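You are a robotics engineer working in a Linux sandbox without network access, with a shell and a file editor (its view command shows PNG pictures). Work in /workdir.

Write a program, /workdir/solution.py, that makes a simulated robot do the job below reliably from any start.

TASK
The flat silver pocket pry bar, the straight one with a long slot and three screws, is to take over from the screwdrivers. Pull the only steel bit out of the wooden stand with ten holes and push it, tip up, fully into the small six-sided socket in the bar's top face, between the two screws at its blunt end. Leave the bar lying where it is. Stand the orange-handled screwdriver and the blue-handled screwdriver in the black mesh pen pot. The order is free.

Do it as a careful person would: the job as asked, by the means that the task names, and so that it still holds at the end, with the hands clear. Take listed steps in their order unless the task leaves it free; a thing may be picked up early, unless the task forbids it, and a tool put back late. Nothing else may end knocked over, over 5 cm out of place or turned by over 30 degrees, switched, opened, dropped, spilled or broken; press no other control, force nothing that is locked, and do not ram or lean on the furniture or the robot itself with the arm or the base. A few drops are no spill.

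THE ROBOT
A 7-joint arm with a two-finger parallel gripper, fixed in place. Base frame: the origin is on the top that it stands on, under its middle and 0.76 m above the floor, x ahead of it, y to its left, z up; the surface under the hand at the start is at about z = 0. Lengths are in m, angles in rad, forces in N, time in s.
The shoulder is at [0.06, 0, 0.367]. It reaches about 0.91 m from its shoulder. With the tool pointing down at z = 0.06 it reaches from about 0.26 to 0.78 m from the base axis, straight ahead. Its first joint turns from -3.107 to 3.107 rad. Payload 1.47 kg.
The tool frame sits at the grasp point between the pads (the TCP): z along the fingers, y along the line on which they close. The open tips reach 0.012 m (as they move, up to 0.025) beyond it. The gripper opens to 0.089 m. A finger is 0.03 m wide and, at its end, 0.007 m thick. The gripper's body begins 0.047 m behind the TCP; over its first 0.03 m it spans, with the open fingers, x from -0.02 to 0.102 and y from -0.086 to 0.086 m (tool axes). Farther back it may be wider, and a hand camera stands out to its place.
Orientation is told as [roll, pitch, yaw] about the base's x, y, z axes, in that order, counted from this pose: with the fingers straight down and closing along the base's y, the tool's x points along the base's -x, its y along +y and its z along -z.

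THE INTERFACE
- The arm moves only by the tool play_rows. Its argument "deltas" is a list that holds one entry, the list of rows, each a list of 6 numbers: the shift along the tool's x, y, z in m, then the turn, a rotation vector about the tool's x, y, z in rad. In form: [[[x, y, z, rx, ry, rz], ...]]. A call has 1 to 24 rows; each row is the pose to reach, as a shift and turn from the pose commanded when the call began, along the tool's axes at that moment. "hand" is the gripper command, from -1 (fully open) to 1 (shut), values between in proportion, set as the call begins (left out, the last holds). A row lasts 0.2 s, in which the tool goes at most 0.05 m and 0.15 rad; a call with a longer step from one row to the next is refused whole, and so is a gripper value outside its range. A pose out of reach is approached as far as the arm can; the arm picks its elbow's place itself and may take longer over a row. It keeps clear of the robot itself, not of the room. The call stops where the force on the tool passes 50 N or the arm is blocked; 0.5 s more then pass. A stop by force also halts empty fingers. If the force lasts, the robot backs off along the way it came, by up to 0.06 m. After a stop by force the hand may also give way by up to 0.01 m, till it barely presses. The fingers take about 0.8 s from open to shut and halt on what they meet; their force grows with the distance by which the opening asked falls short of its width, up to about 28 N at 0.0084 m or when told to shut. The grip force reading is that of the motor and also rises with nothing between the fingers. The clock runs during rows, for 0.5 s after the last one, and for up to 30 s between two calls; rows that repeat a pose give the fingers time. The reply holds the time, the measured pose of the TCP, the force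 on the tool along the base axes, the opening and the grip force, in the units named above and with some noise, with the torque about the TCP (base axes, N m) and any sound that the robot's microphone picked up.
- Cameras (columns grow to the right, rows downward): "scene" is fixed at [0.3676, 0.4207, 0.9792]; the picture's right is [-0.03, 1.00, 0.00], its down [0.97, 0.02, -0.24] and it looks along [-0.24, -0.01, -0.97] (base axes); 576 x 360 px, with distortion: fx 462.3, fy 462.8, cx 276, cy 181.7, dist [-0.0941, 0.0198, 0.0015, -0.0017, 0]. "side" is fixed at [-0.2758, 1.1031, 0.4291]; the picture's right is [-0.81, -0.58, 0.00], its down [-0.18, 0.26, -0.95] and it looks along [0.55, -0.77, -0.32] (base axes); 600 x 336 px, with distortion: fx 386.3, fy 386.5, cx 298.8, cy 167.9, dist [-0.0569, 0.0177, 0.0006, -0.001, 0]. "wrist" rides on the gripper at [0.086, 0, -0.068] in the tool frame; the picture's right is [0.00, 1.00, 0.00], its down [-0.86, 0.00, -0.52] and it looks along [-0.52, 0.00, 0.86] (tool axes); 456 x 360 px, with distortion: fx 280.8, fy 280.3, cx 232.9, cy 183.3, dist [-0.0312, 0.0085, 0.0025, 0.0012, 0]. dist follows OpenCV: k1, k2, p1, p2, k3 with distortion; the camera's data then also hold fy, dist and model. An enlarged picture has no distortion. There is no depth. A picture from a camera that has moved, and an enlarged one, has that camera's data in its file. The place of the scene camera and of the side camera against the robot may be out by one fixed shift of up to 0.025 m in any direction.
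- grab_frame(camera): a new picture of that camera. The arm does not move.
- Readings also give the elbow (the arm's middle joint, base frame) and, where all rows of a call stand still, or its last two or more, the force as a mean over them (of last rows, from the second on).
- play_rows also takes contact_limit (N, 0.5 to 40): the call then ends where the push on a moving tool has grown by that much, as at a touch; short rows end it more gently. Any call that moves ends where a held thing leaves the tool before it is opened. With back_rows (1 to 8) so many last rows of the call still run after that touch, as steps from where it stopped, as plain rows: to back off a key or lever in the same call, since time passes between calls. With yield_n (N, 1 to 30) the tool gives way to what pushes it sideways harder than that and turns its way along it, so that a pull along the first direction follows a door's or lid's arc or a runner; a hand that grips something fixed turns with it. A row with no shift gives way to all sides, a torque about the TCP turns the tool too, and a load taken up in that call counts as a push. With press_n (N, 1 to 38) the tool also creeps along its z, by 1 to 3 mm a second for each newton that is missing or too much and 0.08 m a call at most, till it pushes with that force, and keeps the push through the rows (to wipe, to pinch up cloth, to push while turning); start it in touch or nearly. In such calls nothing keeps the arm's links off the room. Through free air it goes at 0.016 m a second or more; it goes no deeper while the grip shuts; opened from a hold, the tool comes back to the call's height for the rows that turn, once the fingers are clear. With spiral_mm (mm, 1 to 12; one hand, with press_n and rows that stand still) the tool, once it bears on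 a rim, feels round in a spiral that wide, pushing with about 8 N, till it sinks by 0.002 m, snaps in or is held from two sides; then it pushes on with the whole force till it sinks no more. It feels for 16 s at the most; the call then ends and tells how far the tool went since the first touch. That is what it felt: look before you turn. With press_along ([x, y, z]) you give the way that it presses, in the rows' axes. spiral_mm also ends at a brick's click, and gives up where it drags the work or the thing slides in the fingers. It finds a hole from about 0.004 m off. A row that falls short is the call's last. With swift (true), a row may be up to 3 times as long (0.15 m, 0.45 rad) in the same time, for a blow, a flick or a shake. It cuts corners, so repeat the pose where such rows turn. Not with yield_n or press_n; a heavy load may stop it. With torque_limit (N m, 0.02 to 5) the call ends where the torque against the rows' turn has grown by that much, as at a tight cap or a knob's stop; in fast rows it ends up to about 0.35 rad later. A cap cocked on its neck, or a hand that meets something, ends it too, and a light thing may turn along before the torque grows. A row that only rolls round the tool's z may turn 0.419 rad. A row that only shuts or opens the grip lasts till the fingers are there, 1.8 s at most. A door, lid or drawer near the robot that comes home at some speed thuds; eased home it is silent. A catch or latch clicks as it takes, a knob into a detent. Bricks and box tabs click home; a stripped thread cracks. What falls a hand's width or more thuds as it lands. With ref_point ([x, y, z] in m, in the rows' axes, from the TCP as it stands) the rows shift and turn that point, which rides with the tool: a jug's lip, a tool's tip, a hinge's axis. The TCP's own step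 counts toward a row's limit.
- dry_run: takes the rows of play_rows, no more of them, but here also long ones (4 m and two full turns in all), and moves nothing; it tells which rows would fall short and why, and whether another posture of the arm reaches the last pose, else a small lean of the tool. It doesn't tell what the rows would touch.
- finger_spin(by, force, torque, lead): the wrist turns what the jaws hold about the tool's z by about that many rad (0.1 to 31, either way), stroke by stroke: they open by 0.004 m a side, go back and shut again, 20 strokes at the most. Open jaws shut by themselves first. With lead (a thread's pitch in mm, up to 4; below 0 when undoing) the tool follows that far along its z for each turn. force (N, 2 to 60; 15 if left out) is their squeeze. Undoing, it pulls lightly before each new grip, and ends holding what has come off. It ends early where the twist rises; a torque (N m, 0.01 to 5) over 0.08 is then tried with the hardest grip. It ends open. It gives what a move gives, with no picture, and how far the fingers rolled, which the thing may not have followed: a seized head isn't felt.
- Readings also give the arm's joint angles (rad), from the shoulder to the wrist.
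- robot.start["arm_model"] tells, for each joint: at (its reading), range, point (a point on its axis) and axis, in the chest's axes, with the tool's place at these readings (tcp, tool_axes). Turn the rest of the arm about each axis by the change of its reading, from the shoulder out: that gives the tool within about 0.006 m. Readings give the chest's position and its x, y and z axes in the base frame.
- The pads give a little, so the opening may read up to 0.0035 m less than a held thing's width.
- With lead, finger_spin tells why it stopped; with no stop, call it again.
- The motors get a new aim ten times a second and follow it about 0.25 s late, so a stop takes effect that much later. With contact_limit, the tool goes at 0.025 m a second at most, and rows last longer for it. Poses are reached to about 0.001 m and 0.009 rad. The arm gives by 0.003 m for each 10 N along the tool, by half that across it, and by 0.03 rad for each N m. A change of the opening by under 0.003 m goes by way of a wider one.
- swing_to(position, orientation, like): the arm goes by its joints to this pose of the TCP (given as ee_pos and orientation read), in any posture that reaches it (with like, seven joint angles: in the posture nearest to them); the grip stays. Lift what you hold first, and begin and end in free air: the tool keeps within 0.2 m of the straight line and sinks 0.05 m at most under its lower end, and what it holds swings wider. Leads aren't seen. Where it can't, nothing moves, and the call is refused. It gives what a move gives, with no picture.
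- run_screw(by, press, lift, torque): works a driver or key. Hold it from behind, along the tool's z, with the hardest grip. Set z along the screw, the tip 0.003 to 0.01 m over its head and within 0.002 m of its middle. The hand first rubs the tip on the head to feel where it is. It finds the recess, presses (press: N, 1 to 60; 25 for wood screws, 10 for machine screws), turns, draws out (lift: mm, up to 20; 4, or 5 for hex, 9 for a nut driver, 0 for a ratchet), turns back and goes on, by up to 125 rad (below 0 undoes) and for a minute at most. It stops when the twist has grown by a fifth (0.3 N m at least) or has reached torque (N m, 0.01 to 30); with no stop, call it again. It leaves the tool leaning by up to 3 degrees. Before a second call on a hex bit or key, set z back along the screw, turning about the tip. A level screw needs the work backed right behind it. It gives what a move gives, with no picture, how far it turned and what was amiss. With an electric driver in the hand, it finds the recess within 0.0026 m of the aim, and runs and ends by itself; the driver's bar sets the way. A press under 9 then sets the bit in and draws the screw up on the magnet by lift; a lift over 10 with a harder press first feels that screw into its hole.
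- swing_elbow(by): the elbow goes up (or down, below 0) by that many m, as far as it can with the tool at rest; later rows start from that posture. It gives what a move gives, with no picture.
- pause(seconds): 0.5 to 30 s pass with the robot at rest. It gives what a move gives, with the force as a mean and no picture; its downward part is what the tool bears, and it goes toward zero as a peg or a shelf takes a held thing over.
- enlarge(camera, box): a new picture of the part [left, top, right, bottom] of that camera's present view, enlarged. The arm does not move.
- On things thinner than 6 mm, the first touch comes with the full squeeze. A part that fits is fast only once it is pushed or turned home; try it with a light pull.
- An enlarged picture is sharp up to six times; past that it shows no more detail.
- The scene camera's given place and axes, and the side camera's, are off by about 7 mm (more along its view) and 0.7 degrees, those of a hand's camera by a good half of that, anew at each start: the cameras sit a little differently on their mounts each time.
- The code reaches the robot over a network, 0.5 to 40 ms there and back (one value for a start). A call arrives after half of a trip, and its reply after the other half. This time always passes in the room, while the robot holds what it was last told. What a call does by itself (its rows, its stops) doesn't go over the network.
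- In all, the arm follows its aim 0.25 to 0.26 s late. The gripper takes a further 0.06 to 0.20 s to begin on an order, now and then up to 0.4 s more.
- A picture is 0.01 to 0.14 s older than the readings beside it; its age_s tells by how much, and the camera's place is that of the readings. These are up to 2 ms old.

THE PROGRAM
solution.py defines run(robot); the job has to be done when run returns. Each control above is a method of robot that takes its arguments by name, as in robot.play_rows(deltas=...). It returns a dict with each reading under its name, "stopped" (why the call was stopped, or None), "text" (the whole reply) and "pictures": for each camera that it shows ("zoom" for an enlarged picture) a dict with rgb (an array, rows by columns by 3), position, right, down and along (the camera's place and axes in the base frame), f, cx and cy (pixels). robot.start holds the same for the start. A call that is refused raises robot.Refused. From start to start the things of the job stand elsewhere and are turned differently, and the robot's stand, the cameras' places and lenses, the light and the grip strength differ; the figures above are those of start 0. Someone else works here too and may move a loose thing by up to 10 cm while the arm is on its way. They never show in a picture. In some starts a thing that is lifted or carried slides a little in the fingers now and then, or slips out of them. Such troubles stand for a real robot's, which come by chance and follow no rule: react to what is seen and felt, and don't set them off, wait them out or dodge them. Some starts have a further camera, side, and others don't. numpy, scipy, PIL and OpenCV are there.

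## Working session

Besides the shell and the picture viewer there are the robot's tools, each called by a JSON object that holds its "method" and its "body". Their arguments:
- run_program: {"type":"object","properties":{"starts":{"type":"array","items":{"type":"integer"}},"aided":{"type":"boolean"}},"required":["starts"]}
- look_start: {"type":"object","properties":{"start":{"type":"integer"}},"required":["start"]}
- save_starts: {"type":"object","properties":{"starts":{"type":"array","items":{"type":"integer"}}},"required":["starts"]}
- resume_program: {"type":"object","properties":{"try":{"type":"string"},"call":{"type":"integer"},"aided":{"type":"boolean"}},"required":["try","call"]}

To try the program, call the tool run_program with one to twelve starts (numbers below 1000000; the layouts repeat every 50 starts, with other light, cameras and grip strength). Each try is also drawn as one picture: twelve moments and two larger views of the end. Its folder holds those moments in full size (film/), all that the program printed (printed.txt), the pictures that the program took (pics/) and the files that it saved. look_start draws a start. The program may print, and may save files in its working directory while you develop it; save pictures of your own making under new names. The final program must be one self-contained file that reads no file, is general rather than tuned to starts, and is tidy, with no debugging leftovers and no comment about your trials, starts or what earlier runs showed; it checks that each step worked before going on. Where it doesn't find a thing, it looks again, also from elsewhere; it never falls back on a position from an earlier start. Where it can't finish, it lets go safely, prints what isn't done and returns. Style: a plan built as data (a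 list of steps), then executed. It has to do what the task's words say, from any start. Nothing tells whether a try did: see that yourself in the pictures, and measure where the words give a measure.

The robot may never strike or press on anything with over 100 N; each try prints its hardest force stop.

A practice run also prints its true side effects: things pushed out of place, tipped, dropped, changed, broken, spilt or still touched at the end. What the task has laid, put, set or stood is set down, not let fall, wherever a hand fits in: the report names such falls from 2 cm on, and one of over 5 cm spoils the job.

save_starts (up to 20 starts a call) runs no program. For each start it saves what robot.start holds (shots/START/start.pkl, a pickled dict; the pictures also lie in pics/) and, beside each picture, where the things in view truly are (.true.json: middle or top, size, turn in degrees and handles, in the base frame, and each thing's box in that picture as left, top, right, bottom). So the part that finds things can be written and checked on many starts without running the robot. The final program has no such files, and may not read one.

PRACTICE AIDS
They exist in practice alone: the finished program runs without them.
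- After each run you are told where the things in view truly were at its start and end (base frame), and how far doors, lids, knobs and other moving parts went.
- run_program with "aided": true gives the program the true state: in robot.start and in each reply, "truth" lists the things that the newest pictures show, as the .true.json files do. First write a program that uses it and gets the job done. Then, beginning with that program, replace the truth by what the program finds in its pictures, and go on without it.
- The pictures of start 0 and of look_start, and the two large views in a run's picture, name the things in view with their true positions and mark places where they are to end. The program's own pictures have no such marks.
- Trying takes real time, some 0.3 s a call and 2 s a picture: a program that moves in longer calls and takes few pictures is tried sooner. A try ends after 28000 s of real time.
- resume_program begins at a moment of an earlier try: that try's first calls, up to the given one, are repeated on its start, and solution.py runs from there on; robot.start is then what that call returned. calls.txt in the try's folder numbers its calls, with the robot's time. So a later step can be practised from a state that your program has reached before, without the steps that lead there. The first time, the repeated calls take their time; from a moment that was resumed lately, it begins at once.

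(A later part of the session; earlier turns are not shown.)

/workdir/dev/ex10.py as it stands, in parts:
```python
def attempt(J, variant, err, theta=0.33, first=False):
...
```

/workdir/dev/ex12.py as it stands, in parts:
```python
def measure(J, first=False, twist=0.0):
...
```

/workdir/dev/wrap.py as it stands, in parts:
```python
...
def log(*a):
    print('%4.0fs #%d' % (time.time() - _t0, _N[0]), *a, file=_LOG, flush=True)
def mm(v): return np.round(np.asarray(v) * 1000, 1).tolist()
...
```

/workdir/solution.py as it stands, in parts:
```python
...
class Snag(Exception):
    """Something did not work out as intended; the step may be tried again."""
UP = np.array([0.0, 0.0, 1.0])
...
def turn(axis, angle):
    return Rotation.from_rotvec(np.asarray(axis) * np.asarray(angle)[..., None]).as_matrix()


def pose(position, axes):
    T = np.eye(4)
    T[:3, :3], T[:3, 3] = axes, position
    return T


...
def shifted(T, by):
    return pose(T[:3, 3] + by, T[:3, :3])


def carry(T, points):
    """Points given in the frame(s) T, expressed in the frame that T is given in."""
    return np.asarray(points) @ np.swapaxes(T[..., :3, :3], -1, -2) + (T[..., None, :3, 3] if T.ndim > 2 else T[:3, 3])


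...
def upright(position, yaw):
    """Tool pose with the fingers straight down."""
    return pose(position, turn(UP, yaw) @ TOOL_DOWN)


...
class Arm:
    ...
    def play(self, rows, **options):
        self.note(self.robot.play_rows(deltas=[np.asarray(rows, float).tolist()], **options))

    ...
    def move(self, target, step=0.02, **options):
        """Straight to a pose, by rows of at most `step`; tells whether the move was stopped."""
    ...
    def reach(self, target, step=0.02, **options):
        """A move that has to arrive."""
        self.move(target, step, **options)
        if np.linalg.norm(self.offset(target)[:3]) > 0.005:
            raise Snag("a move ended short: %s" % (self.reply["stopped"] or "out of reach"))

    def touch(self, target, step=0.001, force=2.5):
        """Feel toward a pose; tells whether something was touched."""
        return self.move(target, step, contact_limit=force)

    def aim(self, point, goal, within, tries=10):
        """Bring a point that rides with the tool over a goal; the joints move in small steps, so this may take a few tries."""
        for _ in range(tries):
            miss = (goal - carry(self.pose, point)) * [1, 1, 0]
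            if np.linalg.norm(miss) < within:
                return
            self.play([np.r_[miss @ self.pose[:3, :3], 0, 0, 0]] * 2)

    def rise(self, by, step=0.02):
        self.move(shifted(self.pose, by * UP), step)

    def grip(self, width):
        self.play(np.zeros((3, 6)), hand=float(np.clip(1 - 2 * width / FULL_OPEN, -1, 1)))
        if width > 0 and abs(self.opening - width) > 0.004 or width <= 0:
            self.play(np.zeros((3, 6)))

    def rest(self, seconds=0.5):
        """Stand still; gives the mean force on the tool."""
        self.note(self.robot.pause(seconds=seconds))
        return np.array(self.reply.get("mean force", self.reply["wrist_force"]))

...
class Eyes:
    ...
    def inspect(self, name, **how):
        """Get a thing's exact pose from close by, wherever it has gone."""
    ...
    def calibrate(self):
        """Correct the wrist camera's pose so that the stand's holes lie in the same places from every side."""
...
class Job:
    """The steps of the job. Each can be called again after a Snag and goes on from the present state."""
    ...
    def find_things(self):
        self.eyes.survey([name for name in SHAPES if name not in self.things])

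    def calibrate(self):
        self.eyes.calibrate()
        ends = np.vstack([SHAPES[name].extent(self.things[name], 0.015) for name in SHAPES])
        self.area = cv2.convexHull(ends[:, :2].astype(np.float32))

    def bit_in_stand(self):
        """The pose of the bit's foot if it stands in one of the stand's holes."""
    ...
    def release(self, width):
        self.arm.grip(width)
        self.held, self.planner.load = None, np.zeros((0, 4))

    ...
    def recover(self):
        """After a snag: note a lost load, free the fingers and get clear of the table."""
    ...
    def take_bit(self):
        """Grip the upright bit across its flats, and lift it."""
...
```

```bash
cd /workdir; python3 - <<'EOF'
s=open('dev/ex12.py').read()
i=s.index('def run'); 
s=s[:i]+'''def attempt(J, theta, push, sign, first):
    arm = J.arm
    socket, yaw, foot = measure(J, first)
    mouth = socket[:3, 3]; R0 = upright(np.zeros(3), yaw)[:3, :3]
    ahead = sign * R0[:, 1] * np.sign(R0[:, 1] @ socket[:3, 0]); side = np.cross(UP, ahead)
    def at(p, lean):
        R = turn(side, lean) @ R0
        return pose(p - R @ foot, R)
    def place(): return carry(arm.pose, foot) - mouth
    def state(tag):
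        p = place(); F = np.array(arm.reply['wrist_force'])
        return '%s %s %.0fN' % (tag, mm([p @ ahead, p @ side, p[2]]), F[2])
    def glide(shift, angle, n, force):
        R = arm.pose[:3, :3]
        arm.play([np.r_[shift @ R, angle * side @ R] * (i + 1) / n for i in range(n)], press_n=force, press_along=(-UP @ R).tolist(), ref_point=foot.tolist())
    start = mouth - 0.0028 * ahead
    arm.reach(at(start + 0.008 * UP, theta), 0.005)
    arm.reach(at(start + 0.003 * UP, theta), 0.003)
    arm.aim(foot, start, 0.0005, 5)
    arm.touch(shifted(arm.pose, -0.004 * UP), 0.0005, 1.5); out = [state('touch')]
    glide(0.0045 * ahead, 0, 24, push); out.append(state('slid'))
    for k in range(2):
        if place()[2] < -0.0005: break
        glide(0.0015 * ahead, 0, 12, push); out.append(state('more'))
    glide(0.0006 * ahead, 0.2 - theta, 12, 2); out.append(state('0.2'))
    glide(0.0006 * ahead, -0.1, 12, 2); out.append(state('0.1'))
    depth = -place()[2]
    log('RES try th=%.2f push=%g cos=%.1f' % (theta, push, ahead @ socket[:3, 0]), 'IN ' if depth > 0.0013 else 'OUT', '; '.join(out).replace(',', ''))
    arm.move(arm.pose @ pose([0, 0, -0.008], np.eye(3)), 0.001)
    if arm.rest()[2] < -0.6:
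        arm.touch(shifted(arm.pose, -0.016 * UP), 0.001, 4.0); J.release(0.018); arm.rise(0.05); raise Snag('latched')
    return int(depth > 0.0013)


def run(robot):
    J = Job(robot); res = []
    try:
        J.find_things(); J.calibrate()
        J.bit = J.bit_in_stand(); J.arm.grip(0.018); J.eyes.inspect("bar", distance=0.25); J.take_bit()
        for i, (theta, push, sign) in enumerate([(0.3, 1, 1), (0.42, 1, -1), (0.42, 1, 1), (0.3, 1, -1), (0.36, 2, 1), (0.36, 2, -1)]):
            res.append(attempt(J, theta, push, sign, i == 0))
    except Snag as e:
        print('SNAG', e); J.recover()
    print(res)
'''
open('dev/ex13.py','w').write(s)
EOF
cat src/[0-5]*.py dev/ex13.py dev/wrap.py > solution.py
```

```text
(no output)
```

{"method": "run_program", "body": {"starts": [1,2,3,8], "aided": true}}

```text
start 1: the program ran to its end; ended at 102 s after 72 calls; force stops 0; side effects: none; picture: runs/021_start1/film.png
truly, at the start (base frame, m): pry bar side socket top [0.338, 0.553, 0.003], turned -92.0 degrees; cross screwdriver middle [0.172, 0.51, 0.011], turned 168.0 degrees; pen pot middle [0.387, 0.319, 0.049], turned -141.0 degrees; flat screwdriver middle [0.456, 0.481, 0.011], turned 78.0 degrees; threadlocker cap middle [0.535, 0.17, 0.067], turned -80.0 degrees; threadlocker stick middle [0.535, 0.17, 0.034], turned -80.0 degrees; bit stand middle [0.216, 0.35, 0.01], turned -90.0 degrees; cross bit middle [0.335, 0.476, 0.006], turned -92.0 degrees
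truly, at the end (base frame, m): size fifteen star bit middle [0.364, 0.551, 0.003], turned -4.0 degrees; pry bar side socket top [0.34, 0.557, 0.003], turned -96.0 degrees; cross screwdriver middle [0.172, 0.51, 0.011], turned 168.0 degrees; pen pot middle [0.387, 0.319, 0.049], turned -141.0 degrees; flat screwdriver middle [0.456, 0.481, 0.011], turned 78.0 degrees; socket-end screw middle [0.34, 0.565, 0.007], turned -96.0 degrees; notch screw middle [0.339, 0.541, 0.007], turned -96.0 degrees; pry bar cover plate middle [0.335, 0.516, 0.008], turned -96.0 degrees; flat bit middle [0.335, 0.515, 0.006], turned -96.0 degrees; pocket pry bar middle [0.334, 0.504, 0.004], turned -96.0 degrees; cross bit middle [0.331, 0.481, 0.006], turned -96.0 degrees; tip-end screw middle [0.329, 0.456, 0.007], turned -96.0 degrees; bit stand middle [0.216, 0.35, 0.01], turned -90.0 degrees; bunch of keys middle [0.626, 0.54, 0.003], turned -60.0 degrees; wallet middle [0.656, 0.67, 0.009], turned -83.0 degrees; wristwatch middle [0.606, 0.36, 0.005], turned -93.0 degrees
SNAG latched
[]
real 110s, 20 pictures

start 2: the program ran to its end; ended at 73 s after 56 calls; force stops 0; side effects: bit t15 is still touched; picture: runs/021_start2/film.png
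truly, at the start (base frame, m): pry bar side socket top [0.193, 0.653, 0.003], turned -92.0 degrees; cross screwdriver middle [0.138, 0.713, 0.011], turned -90.0 degrees; pen pot middle [0.275, 0.525, 0.049], turned -37.0 degrees; flat screwdriver middle [0.286, 0.749, 0.011], turned 81.0 degrees; bit stand middle [0.07, 0.45, 0.01], turned -90.0 degrees
truly, at the end (base frame, m): size fifteen star bit middle [0.192, 0.652, 0.068], turned 88.0 degrees; pry bar side socket top [0.193, 0.653, 0.003], turned -92.0 degrees; cross screwdriver middle [0.138, 0.713, 0.011], turned -90.0 degrees; pen pot middle [0.275, 0.525, 0.049], turned -37.0 degrees; flat screwdriver middle [0.286, 0.749, 0.011], turned 81.0 degrees; socket-end screw middle [0.193, 0.661, 0.007], turned -92.0 degrees; notch screw middle [0.193, 0.636, 0.007], turned -92.0 degrees; pry bar cover plate middle [0.192, 0.612, 0.008], turned -92.0 degrees; flat bit middle [0.192, 0.611, 0.006], turned -92.0 degrees; pocket pry bar middle [0.191, 0.6, 0.004], turned -92.0 degrees; cross bit middle [0.19, 0.576, 0.006], turned -92.0 degrees; tip-end screw middle [0.189, 0.551, 0.007], turned -92.0 degrees; bit stand middle [0.07, 0.449, 0.01], turned -90.0 degrees; bunch of keys middle [0.48, 0.64, 0.003], turned -60.0 degrees; wristwatch middle [0.46, 0.46, 0.005], turned -93.0 degrees; wallet middle [0.51, 0.77, 0.009], turned -83.0 degrees
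SNAG a move ended short: out of reach
[]
real 89s, 20 pictures

start 3: the program ran to its end; ended at 79 s after 62 calls; force stops 0; side effects: none; picture: runs/021_start3/film.png
truly, at the start (base frame, m): pry bar side socket top [0.207, 0.553, 0.003], turned -92.0 degrees; cross screwdriver middle [0.141, 0.645, 0.011], turned -76.0 degrees; pen pot middle [0.334, 0.254, 0.049], turned -167.0 degrees; flat screwdriver middle [0.363, 0.432, 0.011], turned 117.0 degrees; threadlocker cap middle [0.535, 0.17, 0.067], turned -80.0 degrees; threadlocker stick middle [0.535, 0.17, 0.034], turned -80.0 degrees; wristwatch middle [0.475, 0.36, 0.005], turned -93.0 degrees; torch middle [0.565, 0.37, 0.022], turned -86.0 degrees
truly, at the end (base frame, m): size fifteen star bit middle [0.152, 0.521, 0.003], turned 152.0 degrees; pry bar side socket top [0.207, 0.553, 0.003], turned -92.0 degrees; cross screwdriver middle [0.141, 0.645, 0.011], turned -76.0 degrees; pen pot middle [0.334, 0.254, 0.049], turned -167.0 degrees; flat screwdriver middle [0.363, 0.432, 0.011], turned 117.0 degrees; socket-end screw middle [0.207, 0.561, 0.007], turned -92.0 degrees; notch screw middle [0.207, 0.536, 0.007], turned -92.0 degrees; pry bar cover plate middle [0.206, 0.512, 0.008], turned -92.0 degrees; flat bit middle [0.206, 0.511, 0.006], turned -92.0 degrees; pocket pry bar middle [0.205, 0.5, 0.004], turned -92.0 degrees; cross bit middle [0.204, 0.476, 0.006], turned -92.0 degrees; tip-end screw middle [0.203, 0.451, 0.007], turned -92.0 degrees; bit stand middle [0.085, 0.35, 0.01], turned -90.0 degrees; bunch of keys middle [0.495, 0.54, 0.003], turned -60.0 degrees; wristwatch middle [0.475, 0.36, 0.005], turned -93.0 degrees; wallet middle [0.525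, 0.67, 0.009], turned -83.0 degrees
SNAG a swing was stopped: the held thing left the tool; the commanded pose is now the measured one
[]
real 88s, 19 pictures

start 8: the program ran to its end; ended at 102 s after 73 calls; force stops 0; side effects: none; picture: runs/021_start8/film.png
truly, at the start (base frame, m): size fifteen star bit middle [0.023, 0.35, 0.023], turned 0.0 degrees; pry bar side socket top [0.159, 0.553, 0.003], turned -92.0 degrees; cross screwdriver middle [0.199, 0.66, 0.011], turned 146.0 degrees; pen pot middle [0.244, 0.256, 0.049], turned -81.0 degrees; flat screwdriver middle [0.294, 0.452, 0.011], turned -128.0 degrees; bit stand middle [0.036, 0.35, 0.01], turned -90.0 degrees; cross bit middle [0.156, 0.476, 0.006], turned -92.0 degrees; pocket pry bar middle [0.157, 0.5, 0.004], turned -92.0 degrees; pry bar cover plate middle [0.158, 0.512, 0.008], turned -92.0 degrees; flat bit middle [0.158, 0.511, 0.006], turned -92.0 degrees
truly, at the end (base frame, m): size fifteen star bit middle [0.16, 0.556, 0.015], turned -19.0 degrees; pry bar side socket top [0.16, 0.556, 0.003], turned -92.0 degrees; cross screwdriver middle [0.199, 0.66, 0.011], turned 146.0 degrees; pen pot middle [0.244, 0.256, 0.049], turned -81.0 degrees; flat screwdriver middle [0.294, 0.452, 0.011], turned -128.0 degrees; socket-end screw middle [0.16, 0.564, 0.007], turned -92.0 degrees; notch screw middle [0.16, 0.539, 0.007], turned -92.0 degrees; pry bar cover plate middle [0.158, 0.515, 0.008], turned -92.0 degrees; flat bit middle [0.158, 0.514, 0.006], turned -92.0 degrees; pocket pry bar middle [0.158, 0.503, 0.004], turned -92.0 degrees; cross bit middle [0.157, 0.479, 0.006], turned -92.0 degrees; tip-end screw middle [0.156, 0.454, 0.007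], turned -92.0 degrees; bit stand middle [0.036, 0.349, 0.01], turned -90.0 degrees; bunch of keys middle [0.446, 0.54, 0.003], turned -60.0 degrees; wallet middle [0.476, 0.67, 0.009], turned -83.0 degrees; wristwatch middle [0.426, 0.36, 0.005], turned -93.0 degrees
SNAG latched
[]
real 109s, 20 pictures
```

```bash
cd /workdir; for s in 1 8; do echo "== $s"; grep -A30 "RES moved" runs/021_start$s/log.txt | grep -v " S "| cut -c1-220; done
```

```text
== 1
  86s #20 RES moved [-0.1, -0.9, 0.0] -0.4
  86s #20 held bit 0.73 0.76 [-0.6, 0.5, 10.5] [-0.2, 0.2, 35.5] phase 2.8
  87s #20    play_rows {} t=68.2 [338.5, 558.9, 52.5] w=5.4 F [0.7, 0.2, -0.1] 
  87s #20    play_rows {} t=69.3 [338.0, 561.2, 45.6] w=5.4 F [-0.2, -0.1, -0.9] 
  88s #20    play_rows {} t=70.2 [338.7, 560.0, 45.5] w=5.4 F [0.5, -0.5, 0.4] 
  89s #20    play_rows {} t=71.1 [337.5, 559.5, 45.4] w=5.4 F [0.5, -0.2, -1.1] 
  90s #20    play_rows {} t=72.0 [338.2, 561.0, 45.3] w=5.4 F [0.4, 0.5, -0.9] 
  90s #20    play_rows {} t=72.9 [338.3, 561.1, 45.5] w=5.4 F [0.4, 0.9, 0.1] 
  91s #20    play_rows {} t=73.8 [337.8, 559.5, 45.7] w=5.4 F [0.1, -0.5, -0.5] 
  92s #20    play_rows {'contact_limit': 1.5} t=75.7 [338.7, 559.2, 44.2] w=5.4 F [0.0, 0.7, -0.6] stopped in row 7: the force on the tool changed by as much as was asked; the commanded pos
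  95s #20    play_rows {'press_n': 1} t=81.0 [338.3, 563.4, 43.2] w=5.4 F [-0.5, -1.2, -0.3] 
  98s #20    play_rows {'press_n': 1} t=83.9 [338.6, 565.2, 42.4] w=5.4 F [0.4, -0.3, 0.3] 
 100s #20    play_rows {'press_n': 2} t=86.8 [338.8, 563.0, 42.9] w=5.4 F [0.1, -1.1, 1.6] 
 103s #20    play_rows {'press_n': 2} t=89.7 [338.5, 559.9, 41.7] w=5.4 F [1.5, -0.3, 0.1] 
 103s #20 RES try th=0.30 push=1 cos=1.0 IN  touch [-3.7 -0.6 0.8] -1N; slid [0.4 -0.0 -0.2] -0N; more [2.2 -0.2 -1.0] 0N; 0.2 [3.3 -0.5 -1.3] 2N; 0.1 [3.7 -0.2 -3.1] 0N
 104s #20    play_rows {} t=92.0 [338.9, 560.4, 48.4] w=5.4 F [0.7, 0.9, 0.2] 
 105s #20    pause {} t=93.0 [338.9, 560.3, 48.2] w=5.4 F [0.12, 0.31, -0.72] 
 107s #20    play_rows {'contact_limit': 4.0} t=95.3 [338.6, 560.6, 45.0] w=5.4 F [-0.4, -0.3, 0.5] stopped in row 9: the force on the tool changed by as much as was asked; the commanded pos
 107s #20    play_rows {'hand': 0.5955056179775281} t=96.6 [338.5, 560.6, 44.9] w=17.9 F [0.27, -0.15, 0.04] 
 108s #20    play_rows {} t=97.7 [338.0, 561.1, 93.9] w=17.9 F [0.8, 0.2, -0.5] 
 108s #20 SNAG latched
 109s #20    pause {} t=98.7 [338.5, 560.6, 94.7] w=17.9 F [0.28, 0.12, -0.4] 
 109s #20    play_rows {'hand': 0.28314606741573034} t=100.2 [338.5, 560.6, 94.7] w=31.9 F [0.11, 0.1, -0.05] 
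 110s #20    play_rows {} t=102.1 [337.2, 560.5, 159.5] w=31.9 F [0.0, 0.4, -0.1] 
== 8
  89s #20 RES moved [-0.4, -1.3, 0.0] 0.5
  89s #20 held bit 0.67 0.86 [0.3, -0.3, 10.5] [0.3, -0.2, 35.5] phase 0.9
  90s #20    play_rows {} t=73.5 [159.5, 560.0, 52.2] w=5.5 F [0.2, 0.1, -0.7] 
  91s #20    play_rows {} t=74.4 [158.5, 560.8, 45.2] w=5.5 F [-0.5, 0.1, -0.2] 
  92s #20    play_rows {} t=75.4 [159.3, 560.9, 45.1] w=5.5 F [-0.4, -0.6, -0.2] 
  92s #20    play_rows {} t=76.3 [159.3, 560.2, 45.5] w=5.5 F [0.0, 0.5, 0.1] 
  93s #20    play_rows {'contact_limit': 1.5} t=78.1 [159.4, 559.7, 44.0] w=5.5 F [-1.3, 0.9, 0.2] stopped in row 6: the force on the tool changed by as much as was asked; the commanded pos
  97s #20    play_rows {'press_n': 1} t=83.4 [159.6, 563.4, 42.0] w=5.5 F [1.0, 0.0, 0.8] 
  99s #20    play_rows {'press_n': 2} t=86.3 [159.5, 561.4, 42.2] w=5.5 F [-0.3, -0.4, 0.6] 
 102s #20    play_rows {'press_n': 2} t=89.3 [159.4, 558.3, 41.4] w=5.5 F [0.7, -0.7, -0.3] 
 102s #20 RES try th=0.30 push=1 cos=1.0 IN  touch [-3.3 -0.3 0.5] 0N; slid [0.4 -0.4 -1.5] 1N; 0.2 [1.7 -0.4 -2.1] 1N; 0.1 [2.2 -0.3 -3.4] -0N
 103s #20    play_rows {} t=91.4 [158.9, 558.8, 48.8] w=5.5 F [0.0, -0.7, -2.4] 
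 104s #20    pause {} t=92.5 [158.9, 558.7, 48.7] w=5.5 F [0.21, -0.05, -0.95] 
 106s #20    play_rows {'contact_limit': 4.0} t=95.3 [159.3, 558.8, 40.1] w=5.5 F [0.2, -0.5, 1.0] stopped in row 12: the force on the tool changed by as much as was asked; the commanded po
 107s #20    play_rows {'hand': 0.5955056179775281} t=96.8 [159.3, 558.8, 40.1] w=18.0 F [0.02, -0.1, 0.04] 
 107s #20    play_rows {} t=98.0 [159.6, 558.9, 90.4] w=18.0 F [0.4, -0.1, -0.6] 
 107s #20 SNAG latched
 108s #20    pause {} t=99.0 [159.7, 559.0, 90.1] w=18.0 F [-0.35, -0.05, -0.17] 
 108s #20    play_rows {'hand': 0.2808988764044943} t=100.5 [159.7, 559.0, 90.1] w=31.7 F [0.14, -0.11, 0.23] 
 109s #20    play_rows {} t=102.5 [160.1, 558.8, 160.7] w=31.7 F [0.6, -0.6, -0.3] 
```

```bash
cd /workdir; cat dev/t3.py | head -70; echo ------; cat dev/t4.py | head -60; cat dev/tr.py | head -30
```

```text
from lib import *
n=sys.argv[1]; rows=[]
for s in map(int,sys.argv[2:]):
    v=View(undist(start(s)['pictures']['scene'])); T=true_poses(truth(s))
    c=v.camera[:3,3]-v.camera[:3,2]*v.camera[2,3]/v.camera[2,2]
    fits=SHAPES[n].search(v,pose([c[0],c[1],LEVELS[n]],np.eye(3)),0.42,0.002,count=4)
    row=[]
    for sc,F in fits+[SHAPES[n].search(v,T[n],0.03,0.002,0.1)[0]]:
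        im=v.flatten(F,130,0.001)[0][80:180,:,::-1].astype(np.uint8).copy(); cv2.putText(im,'%d %.2f'%(s,sc),(2,12),0,0.4,(0,255,0),1); row.append(im)
    rows.append(np.hstack(row))
cv2.imwrite('v.png',np.vstack(rows))
------
from lib import *
for d in sys.argv[1:]:
    V=[v for v in views(d).values() if v.r['caller']=='holes'][:4]
    st=V[0].r['things']['stand']; S=[]
    for v in V:
        sc,F=SHAPES['stand'].search(v,st,0.016,0.001,0.06)[0]
        fits=[HOLE.search(v,level(h,STAND_TOP),0.003,0.0003)[0] for h in carry(F,STAND_HOLES)]
        S.append((v,np.array([f[0] for f in fits]),np.array([f[1][:3,3] for f in fits]))); print(round(sc,2),np.round(S[-1][1],2),v.pic['age_s'], mm((np.linalg.inv(v.r['tool'])@v.given)[:3,3]))
    given=np.array([v.given for v in V]); rays=np.array([carry(np.linalg.inv(v.camera),p) for v,_,p in S])
    ok=np.ones(10,bool); ok[4:6]=False
    for free in (0,1):
        def pl(x):
            C=given@pose(x[:3],Rotation.from_rotvec(x[3:6]).as_matrix()); return onto_level(C[:,None,:3,3],carry(C,rays),STAND_TOP+free*x[6])
        def mis(x):
            p=pl(x); return np.r_[(p-p.mean(0))[:,ok,:2].ravel()/0.00015,x[:3]/0.004,x[3:6]/0.007,x[6]/0.01]
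        f=least_squares(mis,np.zeros(7),loss='soft_l1',x_scale=0.004); p=pl(f.x)
        print(mm(f.x),'sd',mm(np.sqrt(np.diag(np.linalg.inv(f.jac.T@f.jac))),2),'rms %.2f'%np.sqrt(np.mean(f.fun**2)),'pitch',mm(np.linalg.norm(p.mean(0)[8:]-p.mean(0)[:2],axis=1)/4,2),mm(np.linalg.norm(p.mean(0)[::2]-p.mean(0)[1::2],axis=1),2),mm(p.mean((0,1))))
        for v,r in zip(V,p-p.mean(0)): print('   ',mm((r[ok]@v.r['tool'][:3,:3]).mean(0),2),mm(r[ok].std(0),2))
import json,glob,pickle,numpy as np
def truth(s):
    T={}
    for f in glob.glob(f'/workdir/shots/{s}/pics/*.true.json'):
        for t in json.load(open(f))['things']: T[t['name']]=t
    return T
def start(s): return pickle.load(open(f'/workdir/shots/{s}/start.pkl','rb'))
```

```bash
cd /workdir; ls; ls src dev; wc -l src/* dev/*.py; cat src/00_head.py src/10_geometry.py
```

```text
dev
pics
runs
shots
solution.py
src
start0
dev:
base.py
ex1.py
ex10.py
ex11.py
ex12.py
ex13.py
ex2.py
ex3.py
ex4.py
ex5.py
ex6.py
ex7.py
ex8.py
ex9.py
lib.py
m.py
mont.py
o1.txt
o2.txt
scene0.png
scene1.png
scene2.png
summ.py
t1.py
t2.py
t3.py
t4.py
t5.py
t6.py
t7.py
tr.py
v.png
v2.png
wrap.py

src:
00_head.py
10_geometry.py
20_arm.py
30_vision.py
40_eyes.py
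50_job.py
   47 src/00_head.py
  112 src/10_geometry.py
  206 src/20_arm.py
  173 src/30_vision.py
  165 src/40_eyes.py
  199 src/50_job.py
   43 dev/base.py
   22 dev/ex1.py
   80 dev/ex10.py
   56 dev/ex11.py
   49 dev/ex12.py
   64 dev/ex13.py
   25 dev/ex2.py
   30 dev/ex3.py
   27 dev/ex4.py
   20 dev/ex5.py
   29 dev/ex6.py
   16 dev/ex7.py
   14 dev/ex8.py
   11 dev/ex9.py
   23 dev/lib.py
    9 dev/m.py
   14 dev/mont.py
    9 dev/summ.py
   26 dev/t1.py
   14 dev/t2.py
   11 dev/t3.py
   18 dev/t4.py
   22 dev/t5.py
   21 dev/t6.py
    9 dev/t7.py
    7 dev/tr.py
   47 dev/wrap.py
 1618 total
"""Seat the steel bit in the pry bar's socket and stand the two screwdrivers in the pen pot.

Things are found by matching their outlines in top-down maps made from the cameras' pictures: roughly with
the scene camera, then closely with the wrist camera. Hand poses are chosen from many candidates by reach
and clearance. The job is the list of steps in PLAN; every step is checked and, if need be, done again.
Lengths are in m, angles in rad, forces in N.
"""
from collections import namedtuple
from itertools import product

import cv2
import numpy as np
from scipy.optimize import least_squares
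from scipy.spatial.distance import cdist
from scipy.spatial.transform import Rotation

# The hand and the arm.
FULL_OPEN = 0.089
FINGER_REACH = 0.025        # finger tips beyond the TCP, with the jaws nearly shut
FINGER_HALF_WIDTH = 0.015
STRETCHED = 0.5             # elbow angle below which the arm counts as fully stretched

# The things of the job.
STAND_TOP = 0.019
STAND_HOLES = np.array([(0.024 * i, y, 0.0) for i in range(-2, 3) for y in (0.013, -0.013)])
BIT_LENGTH = 0.025
BIT_SUNK = 0.009            # depth of the stand's holes
BIT_OUT = 0.0096            # how far the held bit's foot stands out beyond the finger tips
BAR_TOP = 0.0095
SOCKET = np.array([0.053, 0.0, 0.0])
SOCKET_MOUTH = 0.0075       # across flats
SOCKET_FLOOR = 0.0028
DRIVER_AXIS = 0.0115        # height of a lying screwdriver's axis
DRIVER_TIP = 0.086          # from its middle
DRIVER_PROFILE = np.array([(-0.086, 0.008), (-0.081, 0.0125), (-0.033, 0.0128), (-0.017, 0.0092), (-0.007, 0.009),
                           (0.002, 0.011), (0.006, 0.011), (0.0061, 0.003), (0.086, 0.003)])
POT_HEIGHT = 0.098
POT_RADIUS = 0.04
POT_FLOOR = 0.006

Held = namedtuple("Held", "name pose width")     # pose in the tool frame; least opening while it is still there


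class Snag(Exception):
    """Something did not work out as intended; the step may be tried again."""


UP = np.array([0.0, 0.0, 1.0])
TOOL_DOWN = np.diag([-1.0, 1.0, -1.0])


def unit(v):
    return v / np.linalg.norm(v, axis=-1, keepdims=True)


def heading(angle):
    """Level unit vector(s) at an angle from the base's x."""
    return np.stack([np.cos(angle), np.sin(angle), np.zeros_like(angle)], -1)


def bearing(v):
    return np.arctan2(v[..., 1], v[..., 0])


def wrap(angle, period=2 * np.pi):
    return (angle + period / 2) % period - period / 2


def turn(axis, angle):
    return Rotation.from_rotvec(np.asarray(axis) * np.asarray(angle)[..., None]).as_matrix()


def pose(position, axes):
    T = np.eye(4)
    T[:3, :3], T[:3, 3] = axes, position
    return T


def frame(position, x, z):
    return pose(position, np.c_[x, np.cross(z, x), z])


def shifted(T, by):
    return pose(T[:3, 3] + by, T[:3, :3])


def carry(T, points):
    """Points given in the frame(s) T, expressed in the frame that T is given in."""
    return np.asarray(points) @ np.swapaxes(T[..., :3, :3], -1, -2) + (T[..., None, :3, 3] if T.ndim > 2 else T[:3, 3])


def level(position, z, yaw=0.0):
    """A thing's frame, flat at a height."""
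    return pose([position[0], position[1], z], turn(UP, yaw))


def onto_level(origin, through, z):
    """Where the lines from an origin through points meet a height."""
    return origin + (through - origin) * (z - origin[..., 2:]) / (through - origin)[..., 2:]


def upright(position, yaw):
    """Tool pose with the fingers straight down."""
    return pose(position, turn(UP, yaw) @ TOOL_DOWN)


class Kinematics:
    """Batched forward and inverse kinematics, built from the robot's own arm model."""

    def __init__(self, start):
        model = start["arm_model"]
        chest = pose(start["chest position"], np.array(start["chest axes"]).T)
        self.zero = np.array(model["at"])
        self.low, self.high = np.array(model["range"]).T
        self.points = carry(chest, model["point"])
        self.axes = unit(np.array(model["axis"]) @ chest[:3, :3].T)
        self.tool = chest @ pose(model["tcp"], Rotation.from_matrix(np.array(model["tool_axes"]).T).as_matrix())
        self.shoulder = self.points[1]

    def forward(self, q):
        """Tool poses, joint points and joint axes for joint angles of shape (n, 7)."""
        R, p = np.tile(np.eye(3), (len(q), 1, 1)), np.zeros((len(q), 3))
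        points, axes = [], []
        for j in range(7):
            points.append(R @ self.points[j] + p)
            axes.append(R @ self.axes[j])
            R = R @ turn(self.axes[j], q[:, j] - self.zero[j])
            p = points[j] - R @ self.points[j]
        T = np.tile(np.eye(4), (len(q), 1, 1))
        T[:, :3, :3], T[:, :3, 3] = R @ self.tool[:3, :3], R @ self.tool[:3, 3] + p
        return T, np.stack(points, 1), np.stack(axes, 1)

    def solve(self, targets, q=None, rounds=30):
        """Joint angles for tool poses (n, 4, 4) and whether each is met; elbow up unless seeds are given."""
        fresh = q is None
        if fresh:
            q = np.tile([0.0, 0.5, 0.0, 1.7, 0.0, 0.9, 0.0], (len(targets), 1))
            q[:, 0] = bearing(targets[:, :3, 3] - 0.2 * targets[:, :3, 2] - self.shoulder)
            spin = np.swapaxes(self.forward(q)[0][:, :3, :3], 1, 2) @ targets[:, :3, :3]
            q[:, 6] = np.arctan2(spin[:, 1, 0] - spin[:, 0, 1], spin[:, 0, 0] + spin[:, 1, 1])
        for i in range(rounds + 1):
            T, points, axes = self.forward(q)
            twist = Rotation.from_matrix(targets[:, :3, :3] @ np.swapaxes(T[:, :3, :3], 1, 2)).as_rotvec()
            error = np.c_[targets[:, :3, 3] - T[:, :3, 3], 0.3 * twist]
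            if i == rounds:
                break
            J = np.swapaxes(np.concatenate([np.cross(axes, T[:, None, :3, 3] - points), 0.3 * axes], 2), 1, 2)
            inverse = np.swapaxes(J, 1, 2) @ np.linalg.inv(J @ np.swapaxes(J, 1, 2) + 3e-4 * np.eye(6))
            drift = np.zeros_like(q)
            if fresh and i < rounds - 8:
                drift[:, [2, 4]] = -q[:, [2, 4]] * [0.25, 0.1]
            step = drift + (inverse @ (error - (J @ drift[..., None])[..., 0])[..., None])[..., 0]
            q = q + step / np.maximum(1, np.abs(step).max(1, keepdims=True) / 0.4)
            if fresh:
                q[:, 6] = wrap(q[:, 6])
            q[:, :6] = np.clip(q[:, :6], self.low[:6] + 0.05, self.high[:6] - 0.05)
            q[:, 3] = np.maximum(q[:, 3], STRETCHED)
        inside = (q[:, 6] > self.low[6] + 0.1) & (q[:, 6] < self.high[6] - 0.1)
        return q, inside & (np.linalg.norm(error, axis=1) < 0.001)
```

```bash
cd /workdir; cat src/20_arm.py
```

```text
class Arm:
    """The robot's controls, in terms of tool poses in the base frame."""

    def __init__(self, robot):
        self.robot = robot
        self.model = Kinematics(robot.start)
        self.bias = np.zeros(3)     # from the position readings to the wrist camera's account of the same place
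        self.note(robot.start)

    def note(self, reply):
        self.reply = reply
        self.pose = pose(reply["ee_pos"] + self.bias, Rotation.from_euler("xyz", reply["orientation"]).as_matrix() @ TOOL_DOWN)
        self.joints = np.array(reply["joint angles"])
        self.opening = reply["opening"]

    def play(self, rows, **options):
        self.note(self.robot.play_rows(deltas=[np.asarray(rows, float).tolist()], **options))

    def offset(self, target):
        relative = np.linalg.inv(self.pose) @ target
        return np.r_[relative[:3, 3], Rotation.from_matrix(relative[:3, :3]).as_rotvec()]

    def move(self, target, step=0.02, **options):
        """Straight to a pose, by rows of at most `step`; tells whether the move was stopped."""
        for _ in range(8):
            whole = self.offset(target)
            count = int(max(np.linalg.norm(whole[:3]) / step, np.linalg.norm(whole[3:]) / 0.1)) + 1
            self.play([whole * (i + 1) / count for i in range(min(count, 24))], **options)
            if self.reply["stopped"] or count <= 24:
                break
        return bool(self.reply["stopped"])

    def reach(self, target, step=0.02, **options):
        """A move that has to arrive."""
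        self.move(target, step, **options)
        if np.linalg.norm(self.offset(target)[:3]) > 0.005:
            raise Snag("a move ended short: %s" % (self.reply["stopped"] or "out of reach"))

    def touch(self, target, step=0.001, force=2.5):
        """Feel toward a pose; tells whether something was touched."""
        return self.move(target, step, contact_limit=force)

    def aim(self, point, goal, within, tries=10):
        """Bring a point that rides with the tool over a goal; the joints move in small steps, so this may take a few tries."""
        for _ in range(tries):
            miss = (goal - carry(self.pose, point)) * [1, 1, 0]
            if np.linalg.norm(miss) < within:
                return
            self.play([np.r_[miss @ self.pose[:3, :3], 0, 0, 0]] * 2)

    def rise(self, by, step=0.02):
        self.move(shifted(self.pose, by * UP), step)

    def grip(self, width):
        self.play(np.zeros((3, 6)), hand=float(np.clip(1 - 2 * width / FULL_OPEN, -1, 1)))
        if width > 0 and abs(self.opening - width) > 0.004 or width <= 0:
            self.play(np.zeros((3, 6)))

    def rest(self, seconds=0.5):
        """Stand still; gives the mean force on the tool."""
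        self.note(self.robot.pause(seconds=seconds))
        return np.array(self.reply.get("mean force", self.reply["wrist_force"]))

    def can_follow(self, poses):
        reply = self.robot.dry_run(deltas=[[self.offset(T).tolist() for T in poses]])
        return "would fall short" not in reply["text"]

    def swing(self, joints):
        """By the joints to a posture, in pieces short enough to keep the tool near a straight line."""
        start = self.joints
        pieces = int(np.abs((joints - start) * [1, 1, 1, 1, 0.7, 0.7, 0.3]).max() / 0.9) + 1
        for i in range(pieces):
            q = start + (joints - start) * (i + 1) / pieces
            T = self.model.forward(q[None])[0][0]
            angles = Rotation.from_matrix(T[:3, :3] @ TOOL_DOWN).as_euler("xyz")
            self.note(self.robot.swing_to(position=T[:3, 3].tolist(), orientation=angles.tolist(), like=q.tolist()))
            if self.reply["stopped"]:
                raise Snag("a swing was stopped: %s" % self.reply["stopped"])


def balls(points, radius):
    points = np.atleast_2d(points)
    return np.c_[points, np.broadcast_to(radius, len(points))]


def placed(T, spheres):
    return np.c_[carry(T, spheres[:, :3]), spheres[:, 3]]


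def ring(radius, z, count):
    return heading(np.linspace(0, 2 * np.pi, count, endpoint=False)) * radius + z * UP


def driver_radius(x):
    return np.interp(x, *DRIVER_PROFILE.T)


def hand_balls(opening):
    """The hand as spheres in the tool frame: (fingers, everything behind them)."""
    y = opening / 2
    fingers = [(x, s * (y + r), z, r) for s in (-1, 1) for x in (-0.011, 0, 0.011)
               for z, r in ((0.021, 0.004), (0.01, 0.005), (-0.003, 0.006), (-0.016, 0.007))]
    body = [(0, s * out, z, r) for s in (-1, 1)
            for out, z, r in ((y + 0.016, -0.03, 0.017), (0.7 * y + 0.032, -0.055, 0.02), (0.025, -0.075, 0.026),
                              (0.015, -0.115, 0.038))]
    body += [(0, 0, -0.16, 0.045), (0, 0, -0.22, 0.05), (0.086, 0, -0.072, 0.026), (0.06, 0, -0.115, 0.02)]
    return np.array(fingers), np.array(body)


_along = np.linspace(-0.078, 0.083, 15)
DRIVER_BALLS = balls(np.outer(_along, [1, 0, 0]), driver_radius(_along))
BULK = {
    "stand": np.vstack([balls(STAND_HOLES * [1.05, 1.1, 1] - 0.008 * UP, 0.014), balls(STAND_HOLES + 0.011 * UP, 0.005)]),
    "bar": np.vstack([balls([(x, 0, -0.005) for x in np.linspace(-0.07, 0.07, 13)], 0.009), balls(SOCKET + 0.013 * UP, 0.006)]),
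    "pot": balls(np.vstack([ring(POT_RADIUS - 0.002, z, 28) for z in (-0.002, -0.025, -0.05)]), 0.002),
    "upright bit": balls([(0, 0, 0.004), (0, 0, 0.012)], 0.004),
    "orange": DRIVER_BALLS,
    "blue": DRIVER_BALLS,
}
MOUNT = np.vstack([
    balls([(x, y, 0.05) for x in np.linspace(-0.09, 0.09, 5) for y in np.linspace(-0.09, 0.17, 6)], 0.06),
    balls([(-0.105, 0.17, z) for z in np.arange(0.1, 0.95, 0.05)], 0.045),
    balls([(0.06, 0.0, z) for z in (0.15, 0.22, 0.29, 0.36)], 0.075),
])


class Planner:
    """Chooses among hand paths by reach and clearance, and takes the arm to their starts."""

    def __init__(self, arm, things):
        self.arm, self.things = arm, things
        self.load = np.zeros((0, 4))    # what the hand holds, as spheres in the tool frame

    def obstacles(self, without=()):
        return np.vstack([MOUNT] + [placed(T, BULK[name]) for name, T in self.things.items() if name not in without])

    def clearance(self, q, opening, without=(), floor=None):
        """Least gap to the known things for each posture. All but the fingers also keep above the table's clutter."""
        T, points, _ = self.arm.model.forward(q)
        fingers, body = hand_balls(opening)
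        front = np.vstack([fingers, self.load])
        forearm = [points[:, 3] + (points[:, 5] - points[:, 3]) * t for t in (0.4, 0.7, 1.0)]
        centres = np.concatenate([carry(T, front[:, :3]), carry(T, body[:, :3]), np.stack(forearm, 1)], 1)
        radii = np.r_[front[:, 3], body[:, 3], [0.05] * 3]
        lowest = np.r_[[-1.0 if floor is None else floor] * len(front), [0.025] * len(body), [0.09] * 3]
        gaps = centres[..., 2] - radii - lowest
        others = self.obstacles(without)
        for i in range(len(radii)):
            gaps[:, i] = np.minimum(gaps[:, i], (cdist(centres[:, i], others[:, :3]) - others[:, 3]).min(1) - radii[i])
        return gaps.min(1)

    def rank(self, paths, costs, opening, without=(), margin=0.003, comfort=0.02):
        """(index, first posture) of the paths that can be followed, best first."""
        paths, costs = np.array(paths), np.array(costs, float)
        alive = np.arange(len(paths))
        gap, strain = np.full(len(paths), comfort), np.zeros(len(paths))
        q = first = None
        for k in range(paths.shape[1]):
            if not len(alive):
                return []
            before = q
            q, good = self.arm.model.solve(paths[alive, k], q, 30 if q is None else 10)
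            first = q if first is None else first
            for posture in [q] if before is None else [q, (q + before) / 2]:
                gap[alive] = np.minimum(gap[alive], self.clearance(posture, opening, without))
            awkward = (np.maximum(0.8 - q[:, 3], 0) + np.maximum(q[:, 3] - 2.7, 0) + np.maximum(np.abs(q[:, 6]) - 2.7, 0)
                       + np.maximum(np.abs(q[:, 5] - 0.9) - 0.9, 0) + 0.2 * np.abs(q[:, 2]) + 0.1 * np.abs(q[:, 4]))
            strain[alive] = np.maximum(strain[alive], awkward)
            good &= gap[alive] > margin
            alive, q = alive[good], q[good]
        total = (costs[alive] + 1.5 * strain[alive] + 2 * (1 - gap[alive] / comfort)
                 + 0.06 * np.linalg.norm(first[alive] - self.arm.joints, axis=1))
        return [(alive[i], first[alive[i]]) for i in np.argsort(total)]

    def route(self, goal):
        """Postures on the way to a goal: direct if that is clear, else with the arm lifted about its shoulder."""
        start, opening = self.arm.joints, self.arm.opening
        lift = np.array([0, -1.0, 0, 0, 0, 0, 0])
        ends = np.array([start, goal])
        front = np.vstack([hand_balls(opening)[0], self.load])
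        lowest = (carry(self.arm.model.forward(ends)[0], front[:, :3])[..., 2] - front[:, 3]).min()
        needed = min(0.02, self.clearance(ends, opening).min() - 0.002)
        floor = min(0.07, lowest - 0.01) - needed
        for a, b in sorted(product((0, 0.15, 0.3, 0.5), repeat=2), key=lambda ab: sum(ab) + np.count_nonzero(ab)):
            stops = [start + a * lift] * (a > 0) + [goal + b * lift] * (b > 0) + [goal]
            way = np.vstack([np.linspace(p, q, 16) for p, q in zip([start] + stops, stops)])
            if self.clearance(way, opening, floor=floor).min() > needed:
                return stops
        return None

    def go(self, paths, costs, opening, what, **limits):
        """Take the arm to the start of the best path that can be followed; gives that path's index."""
        for index, q in self.rank(paths, costs, opening, **limits)[:8]:
            stops = self.route(q)
            if stops is None:
                continue
            try:
                for stop in stops:
                    self.arm.swing(stop)
            except self.arm.robot.Refused:
                continue
            if len(paths[index]) == 1 or self.arm.can_follow(paths[index][1:]):
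                return index
        raise Snag("no clear way to %s" % what)
```

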